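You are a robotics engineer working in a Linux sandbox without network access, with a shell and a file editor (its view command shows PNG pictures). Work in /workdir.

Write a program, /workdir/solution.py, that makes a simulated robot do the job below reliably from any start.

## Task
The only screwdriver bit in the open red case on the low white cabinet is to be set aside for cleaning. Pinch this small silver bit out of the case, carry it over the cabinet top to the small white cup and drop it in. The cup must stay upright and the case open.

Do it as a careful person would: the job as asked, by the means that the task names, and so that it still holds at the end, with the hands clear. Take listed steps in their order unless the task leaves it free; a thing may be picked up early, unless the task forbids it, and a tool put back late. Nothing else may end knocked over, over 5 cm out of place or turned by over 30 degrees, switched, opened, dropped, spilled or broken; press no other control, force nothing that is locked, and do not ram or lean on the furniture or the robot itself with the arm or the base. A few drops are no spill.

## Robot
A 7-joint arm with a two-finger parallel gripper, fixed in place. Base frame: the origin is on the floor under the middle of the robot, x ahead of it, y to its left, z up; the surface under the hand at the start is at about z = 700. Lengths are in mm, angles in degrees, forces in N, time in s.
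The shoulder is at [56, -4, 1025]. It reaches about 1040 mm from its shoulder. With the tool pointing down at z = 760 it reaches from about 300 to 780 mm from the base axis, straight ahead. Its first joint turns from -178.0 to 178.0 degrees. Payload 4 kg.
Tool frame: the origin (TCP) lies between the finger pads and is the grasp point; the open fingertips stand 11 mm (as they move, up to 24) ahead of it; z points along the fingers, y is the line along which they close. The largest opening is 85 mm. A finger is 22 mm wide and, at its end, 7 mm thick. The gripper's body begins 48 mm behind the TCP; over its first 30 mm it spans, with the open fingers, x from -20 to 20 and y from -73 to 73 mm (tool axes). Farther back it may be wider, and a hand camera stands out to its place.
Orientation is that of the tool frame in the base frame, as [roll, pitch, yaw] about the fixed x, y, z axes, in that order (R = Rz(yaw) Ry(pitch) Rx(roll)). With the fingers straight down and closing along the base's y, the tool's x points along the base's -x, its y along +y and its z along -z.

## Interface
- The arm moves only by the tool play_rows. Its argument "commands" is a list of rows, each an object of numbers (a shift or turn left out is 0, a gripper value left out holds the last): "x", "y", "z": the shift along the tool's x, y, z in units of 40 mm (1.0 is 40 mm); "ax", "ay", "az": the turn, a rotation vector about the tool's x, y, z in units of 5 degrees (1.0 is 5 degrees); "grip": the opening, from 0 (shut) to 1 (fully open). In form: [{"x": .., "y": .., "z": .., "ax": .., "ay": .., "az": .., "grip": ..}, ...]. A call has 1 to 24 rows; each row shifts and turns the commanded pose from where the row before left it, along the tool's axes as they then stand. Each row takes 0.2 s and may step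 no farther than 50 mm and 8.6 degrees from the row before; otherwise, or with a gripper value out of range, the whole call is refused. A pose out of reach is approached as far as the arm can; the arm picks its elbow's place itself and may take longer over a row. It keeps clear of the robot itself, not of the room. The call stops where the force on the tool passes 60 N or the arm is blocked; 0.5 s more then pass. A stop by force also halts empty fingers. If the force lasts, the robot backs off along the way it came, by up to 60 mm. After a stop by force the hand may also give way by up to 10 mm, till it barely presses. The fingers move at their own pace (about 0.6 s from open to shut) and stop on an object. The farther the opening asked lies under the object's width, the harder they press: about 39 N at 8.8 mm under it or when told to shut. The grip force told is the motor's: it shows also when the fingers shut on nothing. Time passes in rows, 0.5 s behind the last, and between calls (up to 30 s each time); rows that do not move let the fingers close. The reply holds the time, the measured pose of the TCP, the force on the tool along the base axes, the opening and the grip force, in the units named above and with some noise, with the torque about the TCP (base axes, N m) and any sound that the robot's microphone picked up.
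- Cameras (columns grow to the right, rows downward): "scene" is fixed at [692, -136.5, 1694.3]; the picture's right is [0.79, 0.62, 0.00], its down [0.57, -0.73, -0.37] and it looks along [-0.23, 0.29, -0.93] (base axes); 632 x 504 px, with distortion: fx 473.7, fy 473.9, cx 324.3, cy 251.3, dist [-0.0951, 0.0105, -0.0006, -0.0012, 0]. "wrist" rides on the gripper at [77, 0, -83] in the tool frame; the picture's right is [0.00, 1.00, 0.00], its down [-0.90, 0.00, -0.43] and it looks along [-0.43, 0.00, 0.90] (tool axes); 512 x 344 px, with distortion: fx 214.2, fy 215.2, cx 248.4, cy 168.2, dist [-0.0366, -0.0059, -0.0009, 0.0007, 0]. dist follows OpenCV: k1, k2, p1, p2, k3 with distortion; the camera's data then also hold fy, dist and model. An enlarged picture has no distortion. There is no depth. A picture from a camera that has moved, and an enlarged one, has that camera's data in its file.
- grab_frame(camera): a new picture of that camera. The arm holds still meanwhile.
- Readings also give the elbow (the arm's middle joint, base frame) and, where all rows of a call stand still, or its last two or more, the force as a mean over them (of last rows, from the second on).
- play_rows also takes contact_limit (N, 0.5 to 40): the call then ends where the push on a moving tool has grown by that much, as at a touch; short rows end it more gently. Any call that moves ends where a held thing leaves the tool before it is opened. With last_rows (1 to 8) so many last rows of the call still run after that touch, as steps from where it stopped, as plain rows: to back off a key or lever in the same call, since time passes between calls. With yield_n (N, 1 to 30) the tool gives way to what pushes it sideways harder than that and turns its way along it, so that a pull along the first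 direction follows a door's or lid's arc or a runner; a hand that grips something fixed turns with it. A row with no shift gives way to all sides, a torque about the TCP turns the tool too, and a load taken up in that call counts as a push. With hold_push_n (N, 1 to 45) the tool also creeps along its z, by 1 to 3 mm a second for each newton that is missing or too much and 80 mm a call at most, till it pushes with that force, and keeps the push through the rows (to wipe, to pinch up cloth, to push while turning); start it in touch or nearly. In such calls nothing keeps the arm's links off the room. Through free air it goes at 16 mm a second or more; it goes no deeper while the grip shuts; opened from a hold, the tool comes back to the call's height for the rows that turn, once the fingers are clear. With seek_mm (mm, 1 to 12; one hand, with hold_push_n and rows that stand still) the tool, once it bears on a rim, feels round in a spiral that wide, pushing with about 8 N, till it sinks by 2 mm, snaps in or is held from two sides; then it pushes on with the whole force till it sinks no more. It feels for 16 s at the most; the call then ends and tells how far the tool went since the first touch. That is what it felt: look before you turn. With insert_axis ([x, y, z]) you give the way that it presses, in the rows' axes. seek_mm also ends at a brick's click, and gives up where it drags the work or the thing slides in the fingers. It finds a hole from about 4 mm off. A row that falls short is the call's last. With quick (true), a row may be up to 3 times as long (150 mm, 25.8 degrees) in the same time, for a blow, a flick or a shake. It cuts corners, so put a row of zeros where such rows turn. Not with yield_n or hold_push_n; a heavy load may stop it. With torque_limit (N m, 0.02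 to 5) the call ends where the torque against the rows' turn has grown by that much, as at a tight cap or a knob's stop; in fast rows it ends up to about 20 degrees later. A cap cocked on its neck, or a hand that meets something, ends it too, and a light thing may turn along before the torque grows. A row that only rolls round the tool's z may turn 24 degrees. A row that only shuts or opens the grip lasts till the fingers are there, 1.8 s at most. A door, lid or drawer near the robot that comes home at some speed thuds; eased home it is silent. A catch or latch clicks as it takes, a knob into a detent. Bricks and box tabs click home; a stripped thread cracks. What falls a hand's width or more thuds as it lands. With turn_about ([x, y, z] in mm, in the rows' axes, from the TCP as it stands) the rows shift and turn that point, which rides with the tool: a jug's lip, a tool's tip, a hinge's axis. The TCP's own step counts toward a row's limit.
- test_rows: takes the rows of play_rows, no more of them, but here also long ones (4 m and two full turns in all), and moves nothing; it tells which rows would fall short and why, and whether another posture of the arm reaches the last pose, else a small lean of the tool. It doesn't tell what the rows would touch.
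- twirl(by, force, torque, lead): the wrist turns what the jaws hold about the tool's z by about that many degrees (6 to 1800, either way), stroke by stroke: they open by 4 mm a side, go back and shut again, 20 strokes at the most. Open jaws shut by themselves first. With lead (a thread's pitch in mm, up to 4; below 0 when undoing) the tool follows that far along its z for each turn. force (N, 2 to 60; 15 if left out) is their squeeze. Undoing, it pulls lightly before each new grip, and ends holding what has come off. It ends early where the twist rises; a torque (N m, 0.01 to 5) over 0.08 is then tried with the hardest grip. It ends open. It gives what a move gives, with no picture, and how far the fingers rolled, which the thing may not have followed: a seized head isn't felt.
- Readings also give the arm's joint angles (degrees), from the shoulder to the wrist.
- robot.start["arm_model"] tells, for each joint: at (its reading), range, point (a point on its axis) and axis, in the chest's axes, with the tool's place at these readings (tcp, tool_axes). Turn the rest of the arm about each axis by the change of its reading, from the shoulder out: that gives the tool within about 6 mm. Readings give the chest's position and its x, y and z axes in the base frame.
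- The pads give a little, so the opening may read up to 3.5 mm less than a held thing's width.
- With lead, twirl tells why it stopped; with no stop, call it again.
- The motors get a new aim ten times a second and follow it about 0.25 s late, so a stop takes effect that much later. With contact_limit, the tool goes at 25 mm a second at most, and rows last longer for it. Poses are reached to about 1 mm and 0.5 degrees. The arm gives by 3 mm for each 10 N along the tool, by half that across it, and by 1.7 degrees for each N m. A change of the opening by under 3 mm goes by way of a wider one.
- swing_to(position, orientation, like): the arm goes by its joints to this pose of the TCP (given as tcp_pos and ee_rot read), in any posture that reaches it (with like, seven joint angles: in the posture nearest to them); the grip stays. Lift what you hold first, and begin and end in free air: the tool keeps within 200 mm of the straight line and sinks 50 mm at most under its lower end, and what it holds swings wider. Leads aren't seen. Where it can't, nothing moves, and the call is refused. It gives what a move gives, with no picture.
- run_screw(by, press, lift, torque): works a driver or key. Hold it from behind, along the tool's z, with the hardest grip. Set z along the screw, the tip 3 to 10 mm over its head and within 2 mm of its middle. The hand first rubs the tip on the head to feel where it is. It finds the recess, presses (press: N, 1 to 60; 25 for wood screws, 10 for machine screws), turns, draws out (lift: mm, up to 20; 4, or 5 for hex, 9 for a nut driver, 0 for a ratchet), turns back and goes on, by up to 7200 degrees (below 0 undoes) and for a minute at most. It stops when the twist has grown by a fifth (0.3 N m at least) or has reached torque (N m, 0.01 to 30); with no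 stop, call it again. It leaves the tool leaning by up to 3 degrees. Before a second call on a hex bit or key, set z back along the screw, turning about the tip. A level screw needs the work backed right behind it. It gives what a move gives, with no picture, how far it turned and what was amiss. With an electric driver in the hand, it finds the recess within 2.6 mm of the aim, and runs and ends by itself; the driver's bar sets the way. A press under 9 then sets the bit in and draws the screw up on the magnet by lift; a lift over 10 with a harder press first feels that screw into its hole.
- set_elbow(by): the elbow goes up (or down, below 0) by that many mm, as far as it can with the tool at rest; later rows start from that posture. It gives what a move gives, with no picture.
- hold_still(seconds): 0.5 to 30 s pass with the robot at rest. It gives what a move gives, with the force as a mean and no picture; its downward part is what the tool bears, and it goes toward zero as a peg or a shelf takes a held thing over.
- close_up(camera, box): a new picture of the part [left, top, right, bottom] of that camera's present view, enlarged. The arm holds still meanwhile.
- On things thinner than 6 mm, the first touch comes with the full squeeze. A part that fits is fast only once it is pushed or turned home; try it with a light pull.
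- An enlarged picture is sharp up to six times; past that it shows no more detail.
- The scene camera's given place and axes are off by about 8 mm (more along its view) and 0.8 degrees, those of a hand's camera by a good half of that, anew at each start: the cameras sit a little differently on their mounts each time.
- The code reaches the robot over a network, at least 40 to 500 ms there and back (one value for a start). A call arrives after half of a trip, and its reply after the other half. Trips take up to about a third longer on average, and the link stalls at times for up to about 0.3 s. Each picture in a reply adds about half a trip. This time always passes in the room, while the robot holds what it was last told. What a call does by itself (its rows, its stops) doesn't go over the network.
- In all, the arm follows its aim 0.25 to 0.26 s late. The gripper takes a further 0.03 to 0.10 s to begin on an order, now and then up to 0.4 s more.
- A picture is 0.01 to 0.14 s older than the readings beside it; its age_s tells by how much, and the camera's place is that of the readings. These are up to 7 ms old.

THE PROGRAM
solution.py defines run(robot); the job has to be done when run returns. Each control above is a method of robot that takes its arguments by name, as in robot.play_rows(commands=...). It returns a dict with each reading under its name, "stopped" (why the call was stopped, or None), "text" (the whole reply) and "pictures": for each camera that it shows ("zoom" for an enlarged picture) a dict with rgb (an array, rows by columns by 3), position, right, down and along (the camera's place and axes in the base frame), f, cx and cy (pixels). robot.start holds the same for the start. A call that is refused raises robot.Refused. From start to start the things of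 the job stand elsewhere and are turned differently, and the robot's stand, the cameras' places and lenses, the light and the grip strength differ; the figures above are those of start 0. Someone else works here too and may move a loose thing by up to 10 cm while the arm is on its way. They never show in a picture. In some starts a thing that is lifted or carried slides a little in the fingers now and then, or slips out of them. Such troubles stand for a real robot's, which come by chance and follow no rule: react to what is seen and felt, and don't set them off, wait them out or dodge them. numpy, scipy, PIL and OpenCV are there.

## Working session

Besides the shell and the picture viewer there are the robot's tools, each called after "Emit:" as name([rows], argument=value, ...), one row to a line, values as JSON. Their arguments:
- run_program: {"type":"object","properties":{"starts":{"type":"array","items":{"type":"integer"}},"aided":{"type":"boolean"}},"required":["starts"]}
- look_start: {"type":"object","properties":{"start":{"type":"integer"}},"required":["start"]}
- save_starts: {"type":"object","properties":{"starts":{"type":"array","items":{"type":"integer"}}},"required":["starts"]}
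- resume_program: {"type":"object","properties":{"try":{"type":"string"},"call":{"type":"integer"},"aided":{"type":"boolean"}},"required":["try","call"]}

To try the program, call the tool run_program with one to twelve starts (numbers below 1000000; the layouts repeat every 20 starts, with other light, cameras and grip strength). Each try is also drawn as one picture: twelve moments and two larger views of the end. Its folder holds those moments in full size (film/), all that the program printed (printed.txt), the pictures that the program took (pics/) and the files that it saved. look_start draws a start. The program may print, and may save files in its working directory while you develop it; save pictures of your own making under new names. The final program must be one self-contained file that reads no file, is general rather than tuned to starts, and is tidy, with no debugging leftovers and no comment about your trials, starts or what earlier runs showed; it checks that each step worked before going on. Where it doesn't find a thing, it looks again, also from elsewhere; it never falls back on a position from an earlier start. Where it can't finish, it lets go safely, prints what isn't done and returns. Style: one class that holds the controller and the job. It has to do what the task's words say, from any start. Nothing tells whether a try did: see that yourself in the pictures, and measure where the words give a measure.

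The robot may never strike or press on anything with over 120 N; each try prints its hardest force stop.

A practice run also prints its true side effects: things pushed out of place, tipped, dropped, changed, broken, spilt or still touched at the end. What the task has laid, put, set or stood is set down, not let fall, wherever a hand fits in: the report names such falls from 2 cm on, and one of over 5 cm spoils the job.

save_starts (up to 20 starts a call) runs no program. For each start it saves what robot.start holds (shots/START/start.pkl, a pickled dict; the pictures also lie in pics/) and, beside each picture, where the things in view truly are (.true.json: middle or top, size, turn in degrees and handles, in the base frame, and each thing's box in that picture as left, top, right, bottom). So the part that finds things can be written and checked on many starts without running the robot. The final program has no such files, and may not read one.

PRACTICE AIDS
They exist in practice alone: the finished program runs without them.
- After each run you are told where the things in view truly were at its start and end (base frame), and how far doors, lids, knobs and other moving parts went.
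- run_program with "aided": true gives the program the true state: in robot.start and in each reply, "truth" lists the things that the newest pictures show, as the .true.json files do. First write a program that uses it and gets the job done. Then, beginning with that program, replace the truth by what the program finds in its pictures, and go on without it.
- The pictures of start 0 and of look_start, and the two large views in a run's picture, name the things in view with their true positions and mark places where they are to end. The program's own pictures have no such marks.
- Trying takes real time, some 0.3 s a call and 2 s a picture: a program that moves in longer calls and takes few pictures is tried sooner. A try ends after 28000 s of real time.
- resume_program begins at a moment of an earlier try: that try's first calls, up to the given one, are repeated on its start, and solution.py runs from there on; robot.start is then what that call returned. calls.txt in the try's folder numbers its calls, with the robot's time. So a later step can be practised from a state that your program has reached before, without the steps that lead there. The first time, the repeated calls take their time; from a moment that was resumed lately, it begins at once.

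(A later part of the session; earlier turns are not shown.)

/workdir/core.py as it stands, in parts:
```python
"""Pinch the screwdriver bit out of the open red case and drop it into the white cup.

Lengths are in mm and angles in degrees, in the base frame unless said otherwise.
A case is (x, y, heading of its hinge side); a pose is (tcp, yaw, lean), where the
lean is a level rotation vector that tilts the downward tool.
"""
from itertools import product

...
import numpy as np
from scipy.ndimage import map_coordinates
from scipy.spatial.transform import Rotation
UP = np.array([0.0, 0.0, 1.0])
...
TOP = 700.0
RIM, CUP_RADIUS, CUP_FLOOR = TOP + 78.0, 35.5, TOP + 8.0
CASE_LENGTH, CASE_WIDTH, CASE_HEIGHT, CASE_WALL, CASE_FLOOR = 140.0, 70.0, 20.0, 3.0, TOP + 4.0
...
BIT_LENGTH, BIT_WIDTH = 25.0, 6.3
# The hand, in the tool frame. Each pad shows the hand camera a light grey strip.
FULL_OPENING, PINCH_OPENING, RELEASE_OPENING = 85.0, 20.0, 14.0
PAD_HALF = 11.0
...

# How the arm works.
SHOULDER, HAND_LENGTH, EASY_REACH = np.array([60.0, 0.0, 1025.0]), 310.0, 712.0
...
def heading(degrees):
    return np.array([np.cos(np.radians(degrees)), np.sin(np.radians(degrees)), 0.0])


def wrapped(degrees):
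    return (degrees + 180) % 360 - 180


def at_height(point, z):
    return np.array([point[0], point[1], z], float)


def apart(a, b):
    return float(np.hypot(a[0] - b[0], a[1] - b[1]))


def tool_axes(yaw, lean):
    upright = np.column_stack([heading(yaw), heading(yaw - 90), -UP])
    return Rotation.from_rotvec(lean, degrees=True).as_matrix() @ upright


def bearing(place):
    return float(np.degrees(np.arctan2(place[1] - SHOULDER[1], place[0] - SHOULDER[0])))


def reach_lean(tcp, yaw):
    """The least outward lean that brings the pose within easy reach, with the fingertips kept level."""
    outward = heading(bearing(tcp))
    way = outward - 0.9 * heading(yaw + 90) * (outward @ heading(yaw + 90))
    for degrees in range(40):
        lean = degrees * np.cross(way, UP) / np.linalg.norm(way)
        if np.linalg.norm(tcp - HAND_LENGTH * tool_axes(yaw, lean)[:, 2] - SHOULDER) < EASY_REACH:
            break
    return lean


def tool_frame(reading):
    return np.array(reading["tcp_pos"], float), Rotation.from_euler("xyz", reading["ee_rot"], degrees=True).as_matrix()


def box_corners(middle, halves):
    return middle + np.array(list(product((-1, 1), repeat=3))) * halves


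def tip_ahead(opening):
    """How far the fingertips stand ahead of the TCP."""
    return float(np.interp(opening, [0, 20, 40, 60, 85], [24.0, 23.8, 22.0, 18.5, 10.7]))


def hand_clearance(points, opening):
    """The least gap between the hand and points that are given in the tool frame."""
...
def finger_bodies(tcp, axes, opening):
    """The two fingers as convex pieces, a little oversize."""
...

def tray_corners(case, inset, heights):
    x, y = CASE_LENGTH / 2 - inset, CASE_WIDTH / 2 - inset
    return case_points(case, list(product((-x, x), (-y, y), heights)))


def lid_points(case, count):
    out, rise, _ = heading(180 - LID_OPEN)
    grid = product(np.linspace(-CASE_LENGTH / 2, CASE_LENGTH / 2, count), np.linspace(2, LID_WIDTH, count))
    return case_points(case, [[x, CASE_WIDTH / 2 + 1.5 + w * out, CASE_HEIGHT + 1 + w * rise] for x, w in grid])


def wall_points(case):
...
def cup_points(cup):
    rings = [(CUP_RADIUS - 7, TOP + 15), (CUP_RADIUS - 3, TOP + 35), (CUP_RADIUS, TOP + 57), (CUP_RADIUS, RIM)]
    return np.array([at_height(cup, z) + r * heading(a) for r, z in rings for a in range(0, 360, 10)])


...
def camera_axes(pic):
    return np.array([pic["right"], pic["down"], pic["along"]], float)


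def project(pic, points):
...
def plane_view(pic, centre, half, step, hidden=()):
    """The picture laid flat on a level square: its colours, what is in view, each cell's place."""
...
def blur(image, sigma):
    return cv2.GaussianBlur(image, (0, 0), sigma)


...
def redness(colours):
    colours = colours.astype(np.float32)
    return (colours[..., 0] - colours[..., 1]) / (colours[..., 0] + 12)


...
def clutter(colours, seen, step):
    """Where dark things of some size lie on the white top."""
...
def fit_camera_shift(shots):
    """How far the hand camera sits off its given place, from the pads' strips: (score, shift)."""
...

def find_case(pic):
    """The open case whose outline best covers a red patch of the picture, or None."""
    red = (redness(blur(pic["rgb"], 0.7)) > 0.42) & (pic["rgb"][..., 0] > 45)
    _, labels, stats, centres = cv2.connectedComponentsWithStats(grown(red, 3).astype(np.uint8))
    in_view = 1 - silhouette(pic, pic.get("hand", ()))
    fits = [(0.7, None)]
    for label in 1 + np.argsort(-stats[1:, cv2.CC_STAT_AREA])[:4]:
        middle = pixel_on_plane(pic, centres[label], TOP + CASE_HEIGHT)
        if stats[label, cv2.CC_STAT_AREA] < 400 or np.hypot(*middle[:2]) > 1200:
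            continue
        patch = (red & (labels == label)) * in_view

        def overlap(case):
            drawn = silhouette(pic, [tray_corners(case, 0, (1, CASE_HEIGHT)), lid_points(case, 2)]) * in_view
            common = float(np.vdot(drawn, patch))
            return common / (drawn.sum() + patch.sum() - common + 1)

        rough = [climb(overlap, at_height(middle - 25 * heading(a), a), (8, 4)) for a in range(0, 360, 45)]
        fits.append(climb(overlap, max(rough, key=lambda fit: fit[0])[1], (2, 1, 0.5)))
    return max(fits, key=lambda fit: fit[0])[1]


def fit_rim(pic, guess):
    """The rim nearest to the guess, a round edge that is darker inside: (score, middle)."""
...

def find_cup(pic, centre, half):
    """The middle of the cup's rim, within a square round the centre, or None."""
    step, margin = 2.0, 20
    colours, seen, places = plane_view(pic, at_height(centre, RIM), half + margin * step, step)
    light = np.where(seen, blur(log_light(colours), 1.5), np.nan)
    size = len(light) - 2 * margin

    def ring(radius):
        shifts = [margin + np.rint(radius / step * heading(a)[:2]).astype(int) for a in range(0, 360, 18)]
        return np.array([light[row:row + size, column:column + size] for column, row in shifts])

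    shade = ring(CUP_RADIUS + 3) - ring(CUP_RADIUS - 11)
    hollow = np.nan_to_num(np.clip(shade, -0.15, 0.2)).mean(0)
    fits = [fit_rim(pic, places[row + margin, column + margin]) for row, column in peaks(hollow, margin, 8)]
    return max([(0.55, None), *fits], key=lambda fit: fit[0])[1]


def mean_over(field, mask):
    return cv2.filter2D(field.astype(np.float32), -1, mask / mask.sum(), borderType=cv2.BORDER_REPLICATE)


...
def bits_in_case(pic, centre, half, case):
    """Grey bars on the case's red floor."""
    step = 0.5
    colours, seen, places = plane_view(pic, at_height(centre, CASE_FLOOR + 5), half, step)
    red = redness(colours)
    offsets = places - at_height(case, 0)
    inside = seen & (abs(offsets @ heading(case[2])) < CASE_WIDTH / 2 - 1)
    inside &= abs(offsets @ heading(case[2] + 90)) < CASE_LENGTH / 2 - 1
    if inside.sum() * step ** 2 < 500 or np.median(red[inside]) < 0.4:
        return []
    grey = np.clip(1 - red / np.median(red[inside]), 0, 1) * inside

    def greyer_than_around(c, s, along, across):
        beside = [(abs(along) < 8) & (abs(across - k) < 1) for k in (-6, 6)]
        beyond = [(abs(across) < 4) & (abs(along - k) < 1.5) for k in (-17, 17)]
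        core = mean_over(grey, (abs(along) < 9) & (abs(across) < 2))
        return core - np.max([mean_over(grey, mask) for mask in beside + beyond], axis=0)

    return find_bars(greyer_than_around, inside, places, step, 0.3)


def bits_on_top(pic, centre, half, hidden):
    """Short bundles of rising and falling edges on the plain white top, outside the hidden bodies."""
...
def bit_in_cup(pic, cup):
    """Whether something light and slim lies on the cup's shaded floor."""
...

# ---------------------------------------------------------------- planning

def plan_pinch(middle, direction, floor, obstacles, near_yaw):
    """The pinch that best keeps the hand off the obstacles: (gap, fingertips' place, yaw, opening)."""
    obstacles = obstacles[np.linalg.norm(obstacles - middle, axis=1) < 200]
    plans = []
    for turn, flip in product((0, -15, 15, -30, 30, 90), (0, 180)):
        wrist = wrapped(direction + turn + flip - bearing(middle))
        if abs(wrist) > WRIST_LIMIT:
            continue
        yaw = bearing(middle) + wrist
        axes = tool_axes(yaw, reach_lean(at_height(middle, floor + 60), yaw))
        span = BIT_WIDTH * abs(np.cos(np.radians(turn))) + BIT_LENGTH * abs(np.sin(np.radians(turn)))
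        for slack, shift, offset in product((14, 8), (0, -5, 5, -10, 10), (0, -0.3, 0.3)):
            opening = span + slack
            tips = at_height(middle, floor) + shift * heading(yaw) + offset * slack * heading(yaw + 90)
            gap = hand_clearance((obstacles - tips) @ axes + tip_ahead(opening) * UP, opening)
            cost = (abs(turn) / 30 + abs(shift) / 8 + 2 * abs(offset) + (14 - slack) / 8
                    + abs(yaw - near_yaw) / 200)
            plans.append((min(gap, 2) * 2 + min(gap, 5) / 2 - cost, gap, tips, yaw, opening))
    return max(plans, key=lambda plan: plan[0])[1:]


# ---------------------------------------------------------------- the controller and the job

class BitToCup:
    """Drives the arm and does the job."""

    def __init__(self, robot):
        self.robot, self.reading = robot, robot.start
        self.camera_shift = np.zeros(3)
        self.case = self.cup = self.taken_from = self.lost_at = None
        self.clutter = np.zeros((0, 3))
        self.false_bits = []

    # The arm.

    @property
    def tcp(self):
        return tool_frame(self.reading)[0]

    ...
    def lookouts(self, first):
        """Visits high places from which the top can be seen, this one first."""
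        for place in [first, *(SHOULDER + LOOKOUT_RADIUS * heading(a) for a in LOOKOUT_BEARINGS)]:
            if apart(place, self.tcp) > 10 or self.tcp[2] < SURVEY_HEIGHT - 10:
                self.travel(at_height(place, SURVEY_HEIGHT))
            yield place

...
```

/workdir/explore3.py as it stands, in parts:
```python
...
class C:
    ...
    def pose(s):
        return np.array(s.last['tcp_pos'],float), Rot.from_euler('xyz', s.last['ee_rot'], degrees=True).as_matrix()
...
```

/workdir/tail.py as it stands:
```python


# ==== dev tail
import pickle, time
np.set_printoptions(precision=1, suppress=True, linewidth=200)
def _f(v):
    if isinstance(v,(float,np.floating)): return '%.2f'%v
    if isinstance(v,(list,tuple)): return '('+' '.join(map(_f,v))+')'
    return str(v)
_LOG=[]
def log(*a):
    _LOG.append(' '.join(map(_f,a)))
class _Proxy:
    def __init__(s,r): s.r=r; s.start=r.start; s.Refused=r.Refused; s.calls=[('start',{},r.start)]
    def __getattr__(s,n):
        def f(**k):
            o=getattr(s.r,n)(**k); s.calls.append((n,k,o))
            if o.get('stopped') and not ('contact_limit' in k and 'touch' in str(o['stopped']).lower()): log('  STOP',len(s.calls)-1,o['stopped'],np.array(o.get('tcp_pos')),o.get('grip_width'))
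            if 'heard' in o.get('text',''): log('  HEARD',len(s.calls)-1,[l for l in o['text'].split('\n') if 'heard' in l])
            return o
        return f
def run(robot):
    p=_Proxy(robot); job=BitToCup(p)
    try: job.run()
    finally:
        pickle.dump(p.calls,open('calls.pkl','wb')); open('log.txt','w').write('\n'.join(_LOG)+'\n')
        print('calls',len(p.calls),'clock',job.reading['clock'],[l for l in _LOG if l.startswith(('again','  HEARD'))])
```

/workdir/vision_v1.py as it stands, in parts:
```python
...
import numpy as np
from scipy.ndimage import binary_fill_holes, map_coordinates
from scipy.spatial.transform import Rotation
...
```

View /workdir/v/a.png

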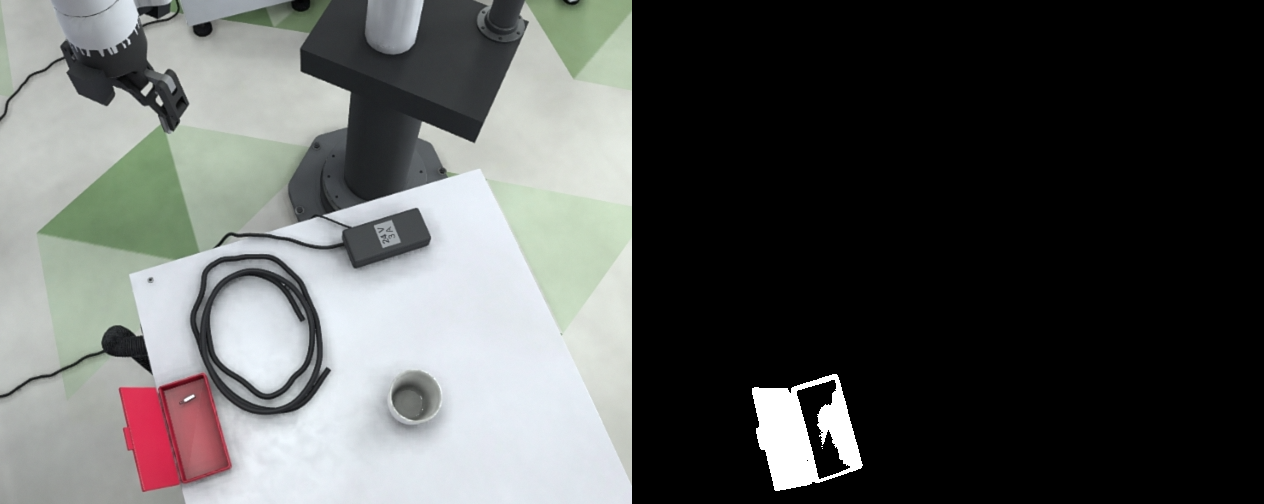

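```bash
cd /workdir && python - <<'EOF'
s=open('core.py').read()
s=s.replace("from scipy.ndimage import map_coordinates","from scipy.ndimage import binary_fill_holes, map_coordinates")
def swap(old,new):
    global s
    assert s.count(old)==1,(s.count(old),old)
    s=s.replace(old,new)
def between(a,b,new):
    global s
    i=s.index(a); j=s.index(b,i) if b else len(s)
    s=s[:i]+new+s[j:]
between('"""Pinch','from itertools','''"""Pinch the screwdriver bit out of the open red case and drop it into the white cup.

Lengths are in mm and angles in degrees, in the base frame unless said otherwise.
A case is (x, y, heading of its hinge side) and a cup is the middle of its rim.
The tool's turn is a yaw and a lean, a level rotation vector that tilts the downward tool.
"""
''')
between('# How the arm works.','# -----','''# How the arm works. A wrist turn is the tool's yaw, counted from the arm's bearing.
SHOULDER, HAND_LENGTH, EASY_REACH = np.array([60.0, 0.0, 1025.0]), 310.0, 712.0
WRIST_TURNS, WRIST_LIMIT = (150.0, 90.0, 30.0), 165.0
WORK_RADIUS, LOOKOUT_BEARINGS = 520.0, (0, 40, -40)
CARRY_HEIGHT, LOOK_HEIGHT, SURVEY_HEIGHT = RIM + 65.0, TOP + 190.0, TOP + 330.0
NEARBY = 130.0
TOUCH_FORCE = 2.0
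ATTEMPTS = 7


''')
between('def reach_lean','def tool_frame','''def reach_lean(target, distance, yaw):
    """The least outward lean, with level fingertips, at which the arm can point at the target."""
    outward = heading(bearing(target))
    way = outward - 0.9 * heading(yaw + 90) * (outward @ heading(yaw + 90))
    for degrees in range(40):
        lean = degrees * np.cross(way, UP) / np.linalg.norm(way)
        wrist = target - (distance + HAND_LENGTH) * tool_axes(yaw, lean)[:, 2]
        if np.linalg.norm(wrist - SHOULDER) < EASY_REACH:
            break
    return lean


def pointing_pose(target, distance, yaw):
    """The pose whose fingers point at the target from this distance: (tcp, yaw, lean)."""
    lean = reach_lean(target, distance, yaw)
    return target - distance * tool_axes(yaw, lean)[:, 2], yaw, lean


def viewing_pose(place, height, turn):
    """A pose at about this height from which the hand camera sees the place, clear of the fingers."""
    yaw = bearing(place) + turn
    return pointing_pose(at_height(place, TOP + 40) - 30 * heading(yaw), height - TOP - 40, yaw)


''')
between('def reach_lean','def pointing_pose',s[s.index('def reach_lean'):s.index('def pointing_pose')])
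swap('''def tray_corners(''','''def in_tray(case, places):
    offsets = places - at_height(case, 0)
    return ((abs(offsets @ heading(case[2])) < CASE_WIDTH / 2 - 1)
            & (abs(offsets @ heading(case[2] + 90)) < CASE_LENGTH / 2 - 1))


def tray_corners(''')
swap('''    offsets = places - at_height(case, 0)
    inside = seen & (abs(offsets @ heading(case[2])) < CASE_WIDTH / 2 - 1)
    inside &= abs(offsets @ heading(case[2] + 90)) < CASE_LENGTH / 2 - 1
    if inside.sum() * step ** 2 < 500 or np.median(red[inside]) < 0.4:''','''    inside = seen & in_tray(case, places)
    if inside.sum() * step ** 2 < 500 or np.median(red[inside]) < 0.25:''')
swap('''def find_case(pic):
    """The open case whose outline best covers a red patch of the picture, or None."""
    red = (redness(blur(pic["rgb"], 0.7)) > 0.42) & (pic["rgb"][..., 0] > 45)
''','''def ranked(fits, least):
    return [thing for score, thing in sorted(fits, key=lambda fit: -fit[0]) if score > least]


def find_cases(pic, centre, radius):
    """Open cases near the centre whose outline covers a red patch of the picture, best first."""
    red = binary_fill_holes((redness(blur(pic["rgb"], 0.7)) > 0.42) & (pic["rgb"][..., 0] > 45))
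''')
swap("    fits = [(0.7, None)]\n","    fits = []\n")
swap("np.hypot(*middle[:2]) > 1200","apart(middle, centre) > radius + CASE_WIDTH")
swap("    return max(fits, key=lambda fit: fit[0])[1]\n\n\ndef fit_rim","    return ranked(fits, 0.7)\n\n\ndef fit_rim")
swap('''def find_cup(pic, centre, half):
    """The middle of the cup's rim, within a square round the centre, or None."""''','''def find_cups(pic, centre, radius):
    """Cups near the centre, best first."""''')
swap("at_height(centre, RIM), half + margin * step, step)","at_height(centre, RIM), radius + margin * step, step)")
swap('''    def ring(radius):
        shifts = [margin + np.rint(radius / step''','''    def ring(reach):
        shifts = [margin + np.rint(reach / step''')
swap("    return max([(0.55, None), *fits], key=lambda fit: fit[0])[1]","    log('cupfits',sorted(fits,key=lambda f:-f[0])[:3])\n    return ranked(fits, 0.55)")
between('# ---------------------------------------------------------------- planning',None,'''# ---------------------------------------------------------------- planning

def plan_pinch(middle, direction, floor, obstacles, near_yaw):
    """The pinch that best keeps the hand off the obstacles: (fingertips' place, yaw, span, opening)."""
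    obstacles = obstacles[np.linalg.norm(obstacles - middle, axis=1) < 200]
    plans = []
    for skew, flip in product((0, -15, 15, -30, 30, 90), (0, 180)):
        turn = wrapped(direction + skew + flip - bearing(middle))
        if abs(turn) > WRIST_LIMIT:
            continue
        yaw = bearing(middle) + turn
        axes = tool_axes(yaw, reach_lean(at_height(middle, floor), tip_ahead(0), yaw))
        span = abs(heading(skew)[:2]) @ (BIT_WIDTH, BIT_LENGTH)
        for slack, shift, offset in product((14, 8), (0, -5, 5, -10, 10), (0, -0.3, 0.3)):
            tips = at_height(middle, floor) + shift * heading(yaw) + offset * slack * heading(yaw + 90)
            gap = hand_clearance((obstacles - tips) @ axes + tip_ahead(span + slack) * UP, span + slack)
            cost = abs(skew) / 30 + abs(shift) / 8 + 2 * abs(offset) - slack / 8 + abs(yaw - near_yaw) / 200
            plans.append((2 * min(gap, 2) + 0.3 * min(gap, 4) - cost, (tips, yaw, span, span + slack, gap)))
    return ranked(plans, -np.inf)[0]


def depth_in_cup(opening):
    """How far the TCP can go below the rim while the opened fingers stay clear of it."""
    lip = np.array([(CUP_RADIUS - 3) * heading(a) for a in range(0, 360, 5)])
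    return max(depth for depth in range(-30, 10, 2) if hand_clearance(lip - depth * UP, opening) > 4.5)


# ---------------------------------------------------------------- the controller and the job

class BitToCup:
    """Drives the arm and does the job."""

    def __init__(self, robot):
        self.robot, self.reading = robot, robot.start
        self.camera_shift = np.zeros(3)
        self.case = self.cup = self.taken_from = self.left_at = None
        self.clutter, self.false_bits = [], []

    # The arm.

    @property
    def tcp(self):
        return tool_frame(self.reading)[0]

    @property
    def holding(self):
        return self.reading["grasp_force"] > 10 and self.reading["grip_width"] > 2

    def posture(self):
        """The tool's present yaw and lean."""
        tcp, axes = tool_frame(self.reading)
        pivot = np.cross(axes[:, 2], UP)
        lean = np.degrees(np.arccos(np.clip(-axes[2, 2], -1, 1))) * pivot / max(np.linalg.norm(pivot), 1e-9)
        x, y, _ = Rotation.from_rotvec(-lean, degrees=True).apply(axes[:, 0])
        return bearing(tcp) + wrapped(np.degrees(np.arctan2(y, x)) - bearing(tcp)), lean

    def move(self, tcp, yaw, lean, step=30.0, **limits):
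        """Goes straight to a pose and tells whether nothing stopped the arm."""
        start, goal = np.hstack([self.tcp, *self.posture()]), np.hstack([tcp, yaw, lean])
        count = 1 + int(max(np.linalg.norm((goal - start)[:3]) / step, np.linalg.norm((goal - start)[3:]) / 7))
        path = [(pose[:3], tool_axes(pose[3], pose[4:])) for pose in np.linspace(start, goal, count + 1)]
        rows = []
        for (place, axes), (next_place, next_axes) in zip(path, path[1:]):
            shift = (next_place - place) @ axes / 40
            turn = Rotation.from_matrix(axes.T @ next_axes).as_rotvec(degrees=True) / 5
            rows.append(dict(zip(("x", "y", "z", "ax", "ay", "az"), map(float, (*shift, *turn)))))
        for first in range(0, count, 24):
            self.reading = self.robot.play_rows(commands=rows[first:first + 24], **limits)
            if self.reading["stopped"]:
                return False
        return True

    def feel(self, tcp, yaw, lean, step=5.0):
        """Goes gently to a pose and tells whether it got there without a touch."""
        return self.move(tcp, yaw, lean, step, contact_limit=TOUCH_FORCE)

    def rise(self, height=CARRY_HEIGHT):
        """Draws the fingers back along their own line and tells whether they got that high."""
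        tcp, axes = tool_frame(self.reading)
        if tcp[2] < height - 10:
            self.move(tcp + axes[:, 2] * (height - tcp[2]) / axes[2, 2], *self.posture(), step=20.0)
        return self.tcp[2] > height - 10

    def travel(self, tcp, yaw, lean):
        """Goes above all that stands on the top, then gently down to a low pose; tells whether it got there."""
        axis = tool_axes(yaw, lean)[:, 2]
        descent = max((tcp[2] - CARRY_HEIGHT) / axis[2], 0)
        arrived = self.rise() and self.move(tcp - descent * axis, yaw, lean)
        return arrived and (descent < 10 or self.feel(tcp, yaw, lean))

    def touch_down(self, tcp, yaw, lean):
        """Lowers the fingertips onto the surface and tells whether they met it at this pose."""
        axis = tool_axes(yaw, lean)[:, 2]
        touched = not (self.feel(tcp - 28 * axis, yaw, lean) and self.feel(tcp - 3 * axis, yaw, lean, 4.0)
                       and self.feel(tcp + 6 * axis, yaw, lean, 1.0))
        log('touch', self.tcp - tcp, touched)
        return touched and self.tcp[2] < tcp[2] + 3.5

    def grip(self, opening):
        self.reading = self.robot.play_rows(commands=[{"grip": float(opening / FULL_OPENING)}])

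    # The cameras.

    def look(self, area=None):
        """A picture of the hand camera; an enlarged one of the area, if its corners are given."""
        tcp, axes = tool_frame(self.reading)
        if area is None:
            pic = self.robot.grab_frame(camera="wrist")["pictures"]["wrist"]
        else:
            first_tcp, first_axes = tool_frame(self.robot.start)
            first = self.robot.start["pictures"]["wrist"]
            pixels = project(first, first_tcp + (area - tcp) @ axes @ first_axes.T)
            size = np.array(first["rgb"].shape[1::-1])
            box = np.hstack([np.clip(pixels.min(0), 0, size - 40), np.clip(pixels.max(0), 40, size)])
            pic = self.robot.close_up(camera="wrist", box=box.astype(int).tolist())["pictures"]["zoom"]
        return dict(pic, position=pic["position"] + self.camera_shift @ camera_axes(pic),
                    hand=finger_bodies(tcp, axes, self.reading["grip_width"]))

    def calibrate(self):
        """Finds how the hand camera sits on its mount and tells whether that worked."""
        shots = []
        for opening in (FULL_OPENING, PINCH_OPENING):
            self.grip(opening)
            tcp, axes = tool_frame(self.reading)
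            pads = box_corners((PAD_HALF, 0, tip_ahead(opening) - 18), (10, opening / 2 + 20, 28))
            shots.append((self.look(tcp + pads @ axes.T), tcp, axes, self.reading["grip_width"]))
        score, shift = fit_camera_shift(shots)
        log('calib', score, shift)
        if score > 0.6:
            self.camera_shift += shift
        return score > 0.6

    # Finding things.

    def confirm(self, find, place, height, turn):
        """Looks down at a place, then from higher up and another side; gives the thing near it, or None."""
        for lift, swivel in ((0, 0), (80, -50)):
            self.travel(*viewing_pose(place, height + lift, turn + swivel))
            found = find(self.look(), place, NEARBY)
            log('confirm', find.__name__, place, found)
            if found:
                return found[0]
        return None

    def guesses(self, find, known):
        """Places where a thing may be: the known ones, then what both cameras show from high lookouts."""
        yield from known
        for angle in LOOKOUT_BEARINGS:
            place = SHOULDER + WORK_RADIUS * heading(angle)
            self.travel(*viewing_pose(place, SURVEY_HEIGHT, WRIST_TURNS[0]))
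            seen = find(self.look(), place, 300)
            yield from seen + find_in_scene(find, self.robot.grab_frame(camera="scene"))

    def seek(self, name, find, known, height, turn=WRIST_TURNS[0]):
        tried = []
        for guess in self.guesses(find, known):
            if 300 < apart(guess, SHOULDER) < 920 and all(apart(guess, other) > 50 for other in tried):
                tried.append(guess)
                found = self.confirm(find, guess, height, turn)
                if found is not None:
                    return found
        raise RuntimeError(f"the {name} was not found")

    def seek_cup(self, known):
        self.cup = self.seek("upright cup", find_cups, known, LOOK_HEIGHT + 30)

    def bits_around(self, pic, centre, half):
        """The bits that the picture shows in the case, or else on the top."""
        hidden = [cup_points(self.cup), tray_corners(self.case, 0, (0, CASE_HEIGHT)), lid_points(self.case, 2)]
        bits = bits_in_case(pic, centre, half, self.case) or bits_on_top(pic, centre, half, hidden)
        log('bits', bits)
        return [bit for bit in bits if all(apart(bit[1], place) > 12 for place in self.false_bits)]

    def search_top(self, place, turn):
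        self.travel(*viewing_pose(place, LOOK_HEIGHT, turn))
        pic = self.look()
        colours, seen, places = plane_view(pic, at_height(place, TOP + 8), NEARBY + 30, 2.0)
        self.clutter.append(places[clutter(colours, seen, 2.0)] + 5 * UP)
        return self.bits_around(pic, place, NEARBY)

    def search_case(self, turn):
        expected, self.case = self.case, self.seek("open case", find_cases, [self.case], LOOK_HEIGHT, turn)
        if apart(self.case, expected) > 40 or self.tcp[2] > LOOK_HEIGHT + 30:
            self.travel(*viewing_pose(self.case, LOOK_HEIGHT, turn))
        pic = self.look(tray_corners(self.case, -10, (0, CASE_HEIGHT)))
        bits = bits_in_case(pic, self.case, 85, self.case)
        log('bits in case', bits)
        return bits or self.search_top(self.case, turn)

    def find_bit(self):
        """Looks where the bit left the fingers, if it did, and at the case: (middle, direction)."""
        bits, self.clutter = [], []
        for turn in WRIST_TURNS:
            if self.left_at is not None:
                bits += self.search_top(self.left_at, turn)
            if not any(bit[0] > 0.4 and not in_tray(self.case, bit[1]) for bit in bits):
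                bits += self.search_case(turn)
            if any(bit[0] > 0.4 for bit in bits):
                break
        if not bits:
            raise RuntimeError("the bit was not found")
        return max(bits, key=lambda bit: bit[0])[1:]

    def bit_is_in_cup(self):
        for turn in (WRIST_TURNS[0], WRIST_TURNS[-1]):
            yaw = bearing(self.cup) + turn
            self.travel(*pointing_pose(at_height(self.cup, CARRY_HEIGHT + 10) - 55 * heading(yaw), 0, yaw))
            score, cup = fit_rim(self.look(), self.cup)
            seen = score > 0.5 and bit_in_cup(self.look(box_corners(cup - 55 * UP, (40, 40, 15))), cup)
            log('check', score, cup, seen)
            if seen:
                return True
        return False

    # The steps of the job.

    def begin(self):
        """Swings the arm, elbow up, over the top, measures the hand camera and finds the cup and the case."""
        cups, cases = (find_in_scene(find, self.robot.start) for find in (find_cups, find_cases))
        log('scene', cups, cases)
        for angle in LOOKOUT_BEARINGS:
            tcp, yaw, lean = viewing_pose(SHOULDER + WORK_RADIUS * heading(angle), SURVEY_HEIGHT, WRIST_TURNS[0])
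            angles = Rotation.from_matrix(tool_axes(yaw, lean)).as_euler("xyz", degrees=True)
            self.reading = self.robot.swing_to(position=tcp.tolist(), orientation=angles.tolist(),
                                               like=[angle, 50, 0, 45, 0, 80, WRIST_TURNS[0]])
            if self.calibrate():
                break
        else:
            raise RuntimeError("the hand camera does not show the fingers")
        self.seek_cup(cups)
        self.case = cases[0] if cases else self.seek("open case", find_cases, [], LOOK_HEIGHT)

    def pinch(self, middle, direction):
        """Closes in on the bit, pinches and lifts it, and tells whether it is in the fingers."""
        floor = CASE_FLOOR if in_tray(self.case, middle) else TOP
        obstacles = [wall_points(self.case), lid_points(self.case, 20), cup_points(self.cup), *self.clutter]
        tips, yaw, span, opening, gap = plan_pinch(middle, direction, floor, np.vstack(obstacles), self.posture()[0])
        tcp, yaw, lean = pointing_pose(tips, tip_ahead(opening), yaw)
        log('plan', gap, tips, yaw, span, opening, lean)
        self.grip(opening)
        if not self.travel(tcp - 52 * tool_axes(yaw, lean)[:, 2], yaw, lean):
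            return False
        bits = self.bits_around(self.look(box_corners(middle, (42, 42, 0))), middle, 40)
        shifts = [bit[1] - middle for bit in bits if apart(bit[1], middle) < 6]
        if not shifts:
            self.false_bits += [middle] * (floor == TOP)
            return False
        tcp += shifts[0] + UP * PAD_HALF * np.sin(np.radians(np.linalg.norm(lean)))
        if not self.touch_down(tcp, yaw, lean):
            return False
        self.taken_from = self.tcp, yaw, lean
        self.grip(0)
        log('shut', self.reading["grip_width"], self.reading["grasp_force"])
        if not BIT_WIDTH - 2 < self.reading["grip_width"] < span + 2:
            self.grip(opening)
            return False
        self.rise()
        return True

    def rim_near(self):
        """Follows the rim from close by and tells whether the cup still stands under the hand."""
        score, cup = fit_rim(self.look(), self.cup)
        log('rim', score, cup)
        if score < 0.5 or apart(cup, self.cup) > 10:
            return False
        self.cup = cup
        return True

    def carry_into_cup(self):
        """Carries the bit over the top and tells whether it hangs in the cup's mouth."""
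        depth = depth_in_cup(self.reading["grip_width"] + RELEASE_SLACK)
        for _ in range(4):
            _, yaw, lean = pointing_pose(self.cup, -depth, bearing(self.cup) + WRIST_TURNS[0])
            axis = tool_axes(yaw, lean)[:, 2]
            if (self.holding and self.travel(self.cup - 70 * axis, yaw, lean) and self.rim_near()
                    and self.feel(self.cup - 40 * axis, yaw, lean) and self.rim_near()
                    and self.feel(self.cup + depth * axis, yaw, lean) and self.rim_near()):
                return self.holding
            if not self.holding:
                return False
            cup = self.confirm(find_cups, self.cup, LOOK_HEIGHT + 30, WRIST_TURNS[0])
            if cup is None:
                return False
            self.cup = cup
        return False

    def release(self):
        self.grip(self.reading["grip_width"] + RELEASE_SLACK)

    def put_back(self):
        """Sets the bit down where it was taken from."""
        tcp, yaw, lean = self.taken_from
        if self.travel(tcp - 52 * tool_axes(yaw, lean)[:, 2], yaw, lean):
            self.touch_down(tcp, yaw, lean)
        self.release()

    def do_job(self):
        self.begin()
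        for _ in range(ATTEMPTS):
            if not self.pinch(*self.find_bit()):
                log('again pinch', self.tcp)
                continue
            if self.carry_into_cup():
                self.release()
            elif self.holding:
                self.put_back()
            self.left_at = self.tcp
            if apart(self.left_at, self.cup) < 2 * CUP_RADIUS and self.bit_is_in_cup():
                return
            log('again carry', self.left_at)
            self.grip(PINCH_OPENING)
            self.seek_cup([self.cup])
        raise RuntimeError(f"{ATTEMPTS} attempts failed")

    def run(self):
        try:
            self.do_job()
            print("Done: the bit lies in the cup.")
        except (RuntimeError, self.robot.Refused) as trouble:
            print(f"Not done: the bit is not known to be in the cup ({trouble}).")
        if self.holding:
            self.put_back()
        self.rise(LOOK_HEIGHT + 30)
        self.grip(FULL_OPENING)


def run(robot):
    BitToCup(robot).run()
''')
swap("FULL_OPENING, PINCH_OPENING, RELEASE_OPENING = 85.0, 20.0, 14.0","FULL_OPENING, PINCH_OPENING, RELEASE_SLACK = 85.0, 20.0, 8.0")
swap('def mean_over(','''def find_in_scene(find, reply):
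    return find(reply["pictures"]["scene"], SHOULDER + WORK_RADIUS * heading(0), 600)


def mean_over(''')
open('core.py','w').write(s)
EOF
cat core.py tail.py > solution.py; python -c "
from solution import *
print(depth_in_cup(14),depth_in_cup(13),depth_in_cup(14.5),depth_in_cup(33))
import pickle
st=pickle.load(open('shots/11/start.pkl','rb')); print(find_in_scene(find_cases,st))
print(viewing_pose(np.array([839,-6,0]),LOOK_HEIGHT,150), viewing_pose(np.array([698,434,0]),LOOK_HEIGHT+30,150),viewing_pose(np.array([698,434,0]),LOOK_HEIGHT+110,100), viewing_pose(SHOULDER+520*heading(0),SURVEY_HEIGHT,150))
"; python -m pyflakes core.py 2>/dev/null | grep -v "'log'"
```

```text
8 8 8 -16
[array([818. ,  23.8, 316. ])]
(array([828.1,  -2.3, 884.2]), 149.55870618827308, array([ -7.3, -14.2,   0. ])) (array([681.7, 430.2, 913.9]), 184.22552651154433, array([  1.9, -14.9,   0. ])) (array([624. , 448.8, 979.3]), 134.22552651154433, array([ -8.2, -21.5,   0. ])) (array([ 606.,  -15., 1030.]), 150.0, array([-0., -0.,  0.]))
```

```bash
cd /workdir && python - <<'EOF'
s=open('core.py').read()
s=s.replace("            self.grip(PINCH_OPENING)\n            self.seek_cup([self.cup])","            self.seek_cup([self.cup])")
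open('core.py','w').write(s)
EOF
cat core.py tail.py > solution.py
```

```text
(no output)
```

Emit:
run_program(starts=[120,121,122,123,124,125,126,127,128,129,130,131])

```text
start 120: the program ran to its end; ended at 61 s after 32 calls; force stops 0; side effects: none; picture: runs/007_start120/film.png
truly, at the start (base frame, mm): driver bit middle [809.0, -37.0, 707.0], turned -124.0 degrees; small white cup middle [410.0, 266.0, 739.0], turned 106.0 degrees; coiled cable middle [677.0, 6.0, 708.0]; drive cable middle [577.0, -117.0, 608.0]; power brick middle [453.0, 117.0, 715.0], turned -135.0 degrees; thin lead middle [514.0, -56.0, 582.0]; bit case lid middle [878.0, -46.0, 752.0], turned to 120.0 degrees (shut 0.0, open 120.0); bit case middle [839.0, -7.0, 710.0], turned -135.0 degrees
truly, at the end (base frame, mm): driver bit middle [412.0, 257.0, 711.0], turned -49.0 degrees; small white cup middle [410.0, 266.0, 739.0], turned 106.0 degrees; power brick middle [453.0, 117.0, 715.0], turned -135.0 degrees; coiled cable middle [677.0, 6.0, 708.0]
truly, parts that move: bit case lid turns from 0 (shut) to 120 (open) degrees: 120 at the start, 120 to 120 on the way, 120 at the end
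Done: the bit lies in the cup.
calls 33 clock 61.0 []

start 121: the program ran to its end; ended at 49 s after 32 calls; force stops 0; side effects: none; picture: runs/007_start121/film.png
truly, at the start (base frame, mm): driver bit middle [809.0, -37.0, 707.0], turned -124.0 degrees; small white cup middle [642.0, 204.0, 739.0], turned 109.0 degrees; power brick middle [453.0, 117.0, 715.0], turned -135.0 degrees
truly, at the end (base frame, mm): driver bit middle [642.0, 203.0, 711.0], turned -68.0 degrees; small white cup middle [642.0, 204.0, 739.0], turned 109.0 degrees; coiled cable middle [677.0, 6.0, 708.0]; bit case middle [839.0, -6.0, 710.0], turned -135.0 degrees; power brick middle [453.0, 117.0, 715.0], turned -135.0 degrees; bit case lid middle [879.0, -46.0, 752.0], turned to 120.0 degrees (shut 0.0, open 120.0)
truly, parts that move: bit case lid turns from 0 (shut) to 120 (open) degrees: 120 at the start, 120 to 120 on the way, 120 at the end
Done: the bit lies in the cup.
calls 33 clock 48.7 []

start 122: the program ran to its end; ended at 52 s after 32 calls; force stops 0; side effects: none; picture: runs/007_start122/film.png
truly, at the start (base frame, mm): driver bit middle [739.0, -37.0, 707.0], turned -124.0 degrees; small white cup middle [575.0, 236.0, 739.0], turned 160.0 degrees; power brick middle [382.0, 117.0, 715.0], turned -135.0 degrees; coiled cable middle [606.0, 6.0, 708.0]
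truly, at the end (base frame, mm): driver bit middle [576.0, 237.0, 711.0], turned -98.0 degrees; small white cup middle [575.0, 236.0, 739.0], turned 160.0 degrees; coiled cable middle [606.0, 6.0, 708.0]; power brick middle [382.0, 117.0, 715.0], turned -135.0 degrees; bit case middle [768.0, -6.0, 710.0], turned -135.0 degrees; bit case lid middle [808.0, -45.0, 752.0], turned to 120.0 degrees (shut 0.0, open 120.0)
truly, parts that move: bit case lid turns from 0 (shut) to 120 (open) degrees: 120 at the start, 120 to 120 on the way, 120 at the end
Done: the bit lies in the cup.
calls 33 clock 52.2 []

start 123: the program ran to its end; ended at 46 s after 32 calls; force stops 0; side effects: none; picture: runs/007_start123/film.png
truly, at the start (base frame, mm): driver bit middle [739.0, -37.0, 707.0], turned -124.0 degrees; small white cup middle [558.0, 271.0, 739.0], turned -33.0 degrees; power brick middle [382.0, 117.0, 715.0], turned -135.0 degrees
truly, at the end (base frame, mm): driver bit middle [561.0, 271.0, 711.0], turned -91.0 degrees; small white cup middle [558.0, 271.0, 739.0], turned -33.0 degrees; coiled cable middle [606.0, 6.0, 708.0]; power brick middle [382.0, 117.0, 715.0], turned -135.0 degrees; bit case middle [768.0, -7.0, 710.0], turned -135.0 degrees; bit case lid middle [807.0, -46.0, 752.0], turned to 120.0 degrees (shut 0.0, open 120.0)
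truly, parts that move: bit case lid turns from 0 (shut) to 120 (open) degrees: 120 at the start, 120 to 120 on the way, 120 at the end
Done: the bit lies in the cup.
calls 33 clock 45.8 []

start 124: the program ran to its end; ended at 65 s after 32 calls; force stops 0; side effects: none; picture: runs/007_start124/film.png
truly, at the start (base frame, mm): driver bit middle [739.0, -37.0, 707.0], turned -124.0 degrees; small white cup middle [517.0, 472.0, 739.0], turned 109.0 degrees
truly, at the end (base frame, mm): driver bit middle [518.0, 474.0, 711.0], turned -78.0 degrees; small white cup middle [517.0, 472.0, 739.0], turned 109.0 degrees
truly, parts that move: bit case lid turns from 0 (shut) to 120 (open) degrees: 120 at the start, 120 to 120 on the way, 120 at the end
Done: the bit lies in the cup.
calls 33 clock 64.7 []

start 125: the program ran to its end; ended at 51 s after 32 calls; force stops 0; side effects: none; picture: runs/007_start125/film.png
truly, at the start (base frame, mm): driver bit middle [774.0, -72.0, 707.0], turned -124.0 degrees; small white cup middle [460.0, 164.0, 739.0], turned 48.0 degrees; power brick middle [417.0, 81.0, 715.0], turned -135.0 degrees; coiled cable middle [642.0, -29.0, 708.0]
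truly, at the end (base frame, mm): driver bit middle [464.0, 165.0, 711.0], turned -98.0 degrees; small white cup middle [460.0, 164.0, 739.0], turned 48.0 degrees; power brick middle [417.0, 81.0, 715.0], turned -135.0 degrees; coiled cable middle [642.0, -29.0, 708.0]; bit case middle [804.0, -41.0, 710.0], turned -135.0 degrees; thin lead middle [479.0, -91.0, 582.0]; drive cable middle [542.0, -152.0, 608.0]; bit case lid middle [843.0, -81.0, 752.0], turned to 120.0 degrees (shut 0.0, open 120.0)
truly, parts that move: bit case lid turns from 0 (shut) to 120 (open) degrees: 120 at the start, 120 to 120 on the way, 120 at the end
Done: the bit lies in the cup.
calls 33 clock 50.8 []

start 126: the program ran to its end; ended at 57 s after 32 calls; force stops 0; side effects: none; picture: runs/007_start126/film.png
truly, at the start (base frame, mm): driver bit middle [739.0, -37.0, 707.0], turned -124.0 degrees; small white cup middle [588.0, 262.0, 739.0], turned -124.0 degrees; power brick middle [382.0, 117.0, 715.0], turned -135.0 degrees
truly, at the end (base frame, mm): driver bit middle [589.0, 264.0, 711.0], turned 50.0 degrees; small white cup middle [588.0, 262.0, 739.0], turned -124.0 degrees; coiled cable middle [606.0, 6.0, 708.0]; power brick middle [382.0, 117.0, 715.0], turned -135.0 degrees; bit case middle [769.0, -6.0, 710.0], turned -135.0 degrees; bit case lid middle [808.0, -45.0, 752.0], turned to 120.0 degrees (shut 0.0, open 120.0)
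truly, parts that move: bit case lid turns from 0 (shut) to 120 (open) degrees: 120 at the start, 120 to 120 on the way, 120 at the end
Done: the bit lies in the cup.
calls 33 clock 57.0 []

start 127: the program ran to its end; ended at 56 s after 32 calls; force stops 0; side effects: none; picture: runs/007_start127/film.png
truly, at the start (base frame, mm): driver bit middle [774.0, -1.0, 707.0], turned -124.0 degrees; small white cup middle [531.0, 374.0, 739.0], turned 40.0 degrees; power brick middle [417.0, 152.0, 715.0], turned -135.0 degrees; coiled cable middle [642.0, 41.0, 708.0]
truly, at the end (base frame, mm): driver bit middle [534.0, 375.0, 711.0], turned -82.0 degrees; small white cup middle [531.0, 374.0, 739.0], turned 40.0 degrees; power brick middle [417.0, 152.0, 715.0], turned -135.0 degrees; coiled cable middle [642.0, 41.0, 708.0]
truly, parts that move: bit case lid turns from 0 (shut) to 120 (open) degrees: 120 at the start, 120 to 120 on the way, 120 at the end
Done: the bit lies in the cup.
calls 33 clock 55.7 []

start 128: the program ran to its end; ended at 70 s after 32 calls; force stops 0; side effects: none; picture: runs/007_start128/film.png
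truly, at the start (base frame, mm): driver bit middle [739.0, -37.0, 707.0], turned -124.0 degrees; small white cup middle [533.0, 272.0, 739.0], turned 79.0 degrees; coiled cable middle [606.0, 6.0, 708.0]
truly, at the end (base frame, mm): driver bit middle [534.0, 273.0, 711.0], turned -90.0 degrees; small white cup middle [533.0, 272.0, 739.0], turned 79.0 degrees; power brick middle [382.0, 117.0, 715.0], turned -135.0 degrees; coiled cable middle [606.0, 6.0, 708.0]; bit case middle [768.0, -7.0, 710.0], turned -135.0 degrees; bit case lid middle [807.0, -47.0, 752.0], turned to 120.0 degrees (shut 0.0, open 120.0)
truly, parts that move: bit case lid turns from 0 (shut) to 120 (open) degrees: 120 at the start, 120 to 120 on the way, 120 at the end
Done: the bit lies in the cup.
calls 33 clock 70.3 []

start 129: the program ran to its end; ended at 54 s after 32 calls; force stops 0; side effects: none; picture: runs/007_start129/film.png
truly, at the start (base frame, mm): driver bit middle [739.0, -37.0, 707.0], turned -124.0 degrees; small white cup middle [596.0, 271.0, 739.0], turned 126.0 degrees; power brick middle [382.0, 117.0, 715.0], turned -135.0 degrees
truly, at the end (base frame, mm): driver bit middle [598.0, 270.0, 711.0], turned -94.0 degrees; small white cup middle [596.0, 271.0, 739.0], turned 126.0 degrees; coiled cable middle [606.0, 6.0, 708.0]; bit case middle [768.0, -7.0, 710.0], turned -135.0 degrees; power brick middle [382.0, 117.0, 715.0], turned -135.0 degrees; bit case lid middle [807.0, -47.0, 752.0], turned to 120.0 degrees (shut 0.0, open 120.0)
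truly, parts that move: bit case lid turns from 0 (shut) to 120 (open) degrees: 120 at the start, 120 to 120 on the way, 120 at the end
Done: the bit lies in the cup.
calls 33 clock 53.7 []

start 130: the program ran to its end; ended at 62 s after 32 calls; force stops 0; side effects: none; picture: runs/007_start130/film.png
truly, at the start (base frame, mm): driver bit middle [739.0, -37.0, 707.0], turned -124.0 degrees; small white cup middle [525.0, 231.0, 739.0], turned 97.0 degrees; power brick middle [382.0, 117.0, 715.0], turned -135.0 degrees
truly, at the end (base frame, mm): driver bit middle [529.0, 229.0, 711.0], turned -93.0 degrees; small white cup middle [525.0, 231.0, 739.0], turned 96.0 degrees; power brick middle [382.0, 117.0, 715.0], turned -135.0 degrees; coiled cable middle [606.0, 6.0, 708.0]; bit case middle [768.0, -7.0, 710.0], turned -135.0 degrees; bit case lid middle [807.0, -46.0, 752.0], turned to 120.0 degrees (shut 0.0, open 120.0)
truly, parts that move: bit case lid turns from 0 (shut) to 120 (open) degrees: 120 at the start, 120 to 120 on the way, 120 at the end
Done: the bit lies in the cup.
calls 33 clock 61.5 []

start 131: the program ran to its end; ended at 62 s after 32 calls; force stops 0; side effects: none; picture: runs/007_start131/film.png
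truly, at the start (base frame, mm): driver bit middle [774.0, -1.0, 707.0], turned -124.0 degrees; small white cup middle [638.0, 287.0, 739.0], turned 42.0 degrees; coiled cable middle [642.0, 41.0, 708.0]; drive cable middle [542.0, -81.0, 608.0]
truly, at the end (base frame, mm): driver bit middle [635.0, 286.0, 711.0], turned -93.0 degrees; small white cup middle [638.0, 287.0, 739.0], turned 42.0 degrees; coiled cable middle [642.0, 41.0, 708.0]; bit case middle [804.0, 29.0, 710.0], turned -135.0 degrees; power brick middle [417.0, 152.0, 715.0], turned -135.0 degrees; bit case lid middle [844.0, -10.0, 752.0], turned to 120.0 degrees (shut 0.0, open 120.0)
truly, parts that move: bit case lid turns from 0 (shut) to 120 (open) degrees: 120 at the start, 120 to 120 on the way, 120 at the end
Done: the bit lies in the cup.
calls 33 clock 62.2 []
```

```bash
cd /workdir && cat runs/007_start120/log.txt | cut -c1-220; for d in runs/007_*; do echo $d $(grep -E '^(calib|rim|check|shut)' $d/log.txt | awk '{printf "%s %s ", $1,$2}') $(grep -E '^(touch)' $d/log.txt)  $(grep -E '^plan' $d/log.txt | cut -c1-10); grep cupfits $d/log.txt | cut -c1-120; done
```

```text
cupfits ((0.81 [421. 263. 778.]) (0.68 [423. 158. 778.]) (0.56 [ 555.5 -414.   778. ]))
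scene ([421. 263. 778.] [423. 158. 778.] [ 555.5 -414.   778. ]) ([852.2 -14.3 313. ])
calib 1.00 [ 0.  3. 12.]
cupfits ((0.76 [409.5 265.5 778. ]) (0.64 [400.5 275.  778. ]) (0.59 [409. 275. 778.]))
confirm find_cups [421. 263. 778.] ([409.5 265.5 778. ] [400.5 275.  778. ] [409. 275. 778.])
confirm find_cases [852.2 -14.3 313. ] ([839.8  -8.4 314. ])
bits in case ((0.75 [807.6 -36.9 709. ] -33.54))
plan 2.30 [809.9 -33.4 704. ] 146.46 6.30 20.30 [-4.  -6.9  0. ]
bits ((0.84 [807.6 -36.4 709. ] -33.77))
  STOP 17 stopped in row 6: the force on the tool changed by as much as was asked; the commanded pose now lies on the row's line, as far along as the tool got [807.  -30.6 729.4] 20.40
touch [-0.   0.6  0.3] True
shut 6.00 36.70
rim 0.78 [410. 266. 778.]
rim 0.79 [410. 266. 778.]
rim 0.73 [409. 266. 778.]
check 0.75 [409.5 265.5 778. ] True
runs/007_start120 calib 1.00 shut 6.00 rim 0.78 rim 0.79 rim 0.73 check 0.75 touch [-0. 0.6 0.3] True plan 2.30
cupfits ((0.81 [421. 263. 778.]) (0.68 [423. 158. 778.]) (0.56 [ 555.5 -414.   778. ]))
cupfits ((0.76 [409.5 265.5 778. ]) (0.64 [400.5 275.  778. ]) (0.59 [409. 275. 778.]))
runs/007_start121 calib 1.00 shut 5.80 rim 0.78 rim 0.78 rim 0.53 check 0.77 touch [0. 0.3 0.2] True plan 2.21
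cupfits ((0.87 [657.5 201.  778. ]) (0.55 [439. 144. 778.]) (0.48 [ 742.  -178.5  778. ]))
cupfits ((0.74 [639.5 205.5 778. ]) (0.50 [634.5 221.  778. ]) (0.30 [514. 113. 778.]))
runs/007_start122 calib 1.00 shut 5.80 rim 0.75 rim 0.77 rim 0.54 check 0.76 touch [0.3 0.1 0.2] True plan 3.01
cupfits ((0.93 [579.5 246.5 778. ]) (0.58 [444.5  86.5 778. ]) (0.57 [128.  498.5 778. ]))
cupfits ((0.70 [572.5 237.  778. ]) (0.58 [565.5 252.5 778. ]) (0.36 [440.5 129.  778. ]))
runs/007_start123 calib 1.00 shut 5.60 rim 0.89 rim 0.90 rim 0.73 check 0.82 touch [-0.4 -0.4 0. ] True plan 2.79
cupfits ((0.95 [547.  277.5 778. ]) (0.50 [432.   90.5 778. ]) (0.49 [363.5 155.  778. ]))
cupfits ((0.88 [556.5 270.5 778. ]) (0.70 [544.  285.5 778. ]) (0.54 [428.5 145.5 778. ]))
runs/007_start124 calib 1.00 shut 5.90 rim 0.85 rim 0.87 rim 0.61 check 0.78 touch [0.1 0.1 0.1] True plan 2.79
cupfits ((0.90 [519.5 472.5 778. ]) (0.64 [ 675. -168.  778.]) (0.51 [431.   83.5 778. ]))
cupfits ((0.78 [516.5 472.5 778. ]) (0.31 [529.5 470.5 778. ]) (0.30 [509.  486.5 778. ]))
runs/007_start125 calib 1.00 shut 5.90 rim 0.81 rim 0.86 rim 0.72 check 0.79 touch [0.7 0.3 0.2] True plan 3.20
cupfits ((0.82 [450.  169.5 778. ]) (0.66 [  74. -307.  778.]) (0.64 [389.  130.5 778. ]))
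cupfits ((0.78 [457.5 163.5 778. ]) (0.41 [444.5 181.5 778. ]) (0.40 [391.5 119.5 778. ]))
runs/007_start126 calib 1.00 shut 6.00 rim 0.78 rim 0.80 rim 0.72 check 0.75 touch [-1. -1. 0.1] True plan 3.10
cupfits ((0.93 [579. 254. 778.]) (0.57 [435.  71. 778.]) (0.48 [376.  127.5 778. ]))
cupfits ((0.71 [586.5 263.5 778. ]) (0.61 [583. 274. 778.]) (0.60 [577.5 276.  778. ]))
runs/007_start127 calib 1.00 shut 6.10 rim 0.86 rim 0.84 rim 0.67 check 0.80 touch [-0.3 0.3 -0.1] True plan 3.75
cupfits ((0.94 [520. 378. 778.]) (0.60 [ 696.  -137.5  778. ]) (0.52 [451.5 118.  778. ]))
cupfits ((0.84 [530.5 372.  778. ]) (0.56 [517.5 386.  778. ]) (0.49 [506. 376. 778.]))
runs/007_start128 calib 1.00 shut 5.90 rim 0.80 rim 0.82 rim 0.54 check 0.77 touch [0.3 0.1 0.3] True plan 2.51
cupfits ((0.82 [531.  273.5 778. ]) (0.58 [352.5 155.  778. ]) (0.41 [ 644.5 -148.   778. ]))
cupfits ((0.75 [532. 272. 778.]) (0.67 [521.  281.5 778. ]) (0.66 [525.  283.5 778. ]))
runs/007_start129 calib 1.00 shut 6.30 rim 0.82 rim 0.84 rim 0.58 check 0.77 touch [ 0.2 -0.5 0.2] True plan 3.91
cupfits ((0.85 [594.  273.5 778. ]) (0.51 [343.5 148.5 778. ]) (0.38 [407.5  81.5 778. ]))
cupfits ((0.77 [595.  270.5 778. ]) (0.60 [584.  285.5 778. ]) (0.39 [606.  267.5 778. ]))
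runs/007_start130 calib 1.00 shut 6.40 rim 0.78 rim 0.82 rim 0.74 check 0.77 touch [0.2 0.4 0.4] True plan 3.02
cupfits ((0.92 [533.  214.5 778. ]) (0.47 [385.  138.5 778. ]) (0.42 [ 731. -157.  778.]))
cupfits ((0.74 [524.  233.5 778. ]) (0.65 [426. 121. 778.]) (0.40 [518.5 248.5 778. ]))
runs/007_start131 calib 1.00 shut 5.80 rim 0.79 rim 0.79 rim 0.71 check 0.76 touch [ 1. -0.5 0.2] True plan 2.98
cupfits ((0.84 [631.5 276.5 778. ]) (0.51 [390.5 178.  778. ]) (0.51 [456. 111. 778.]))
cupfits ((0.71 [637.  285.5 778. ]) (0.50 [617.5 288.5 778. ]) (0.43 [628.5 300.5 778. ]))
```

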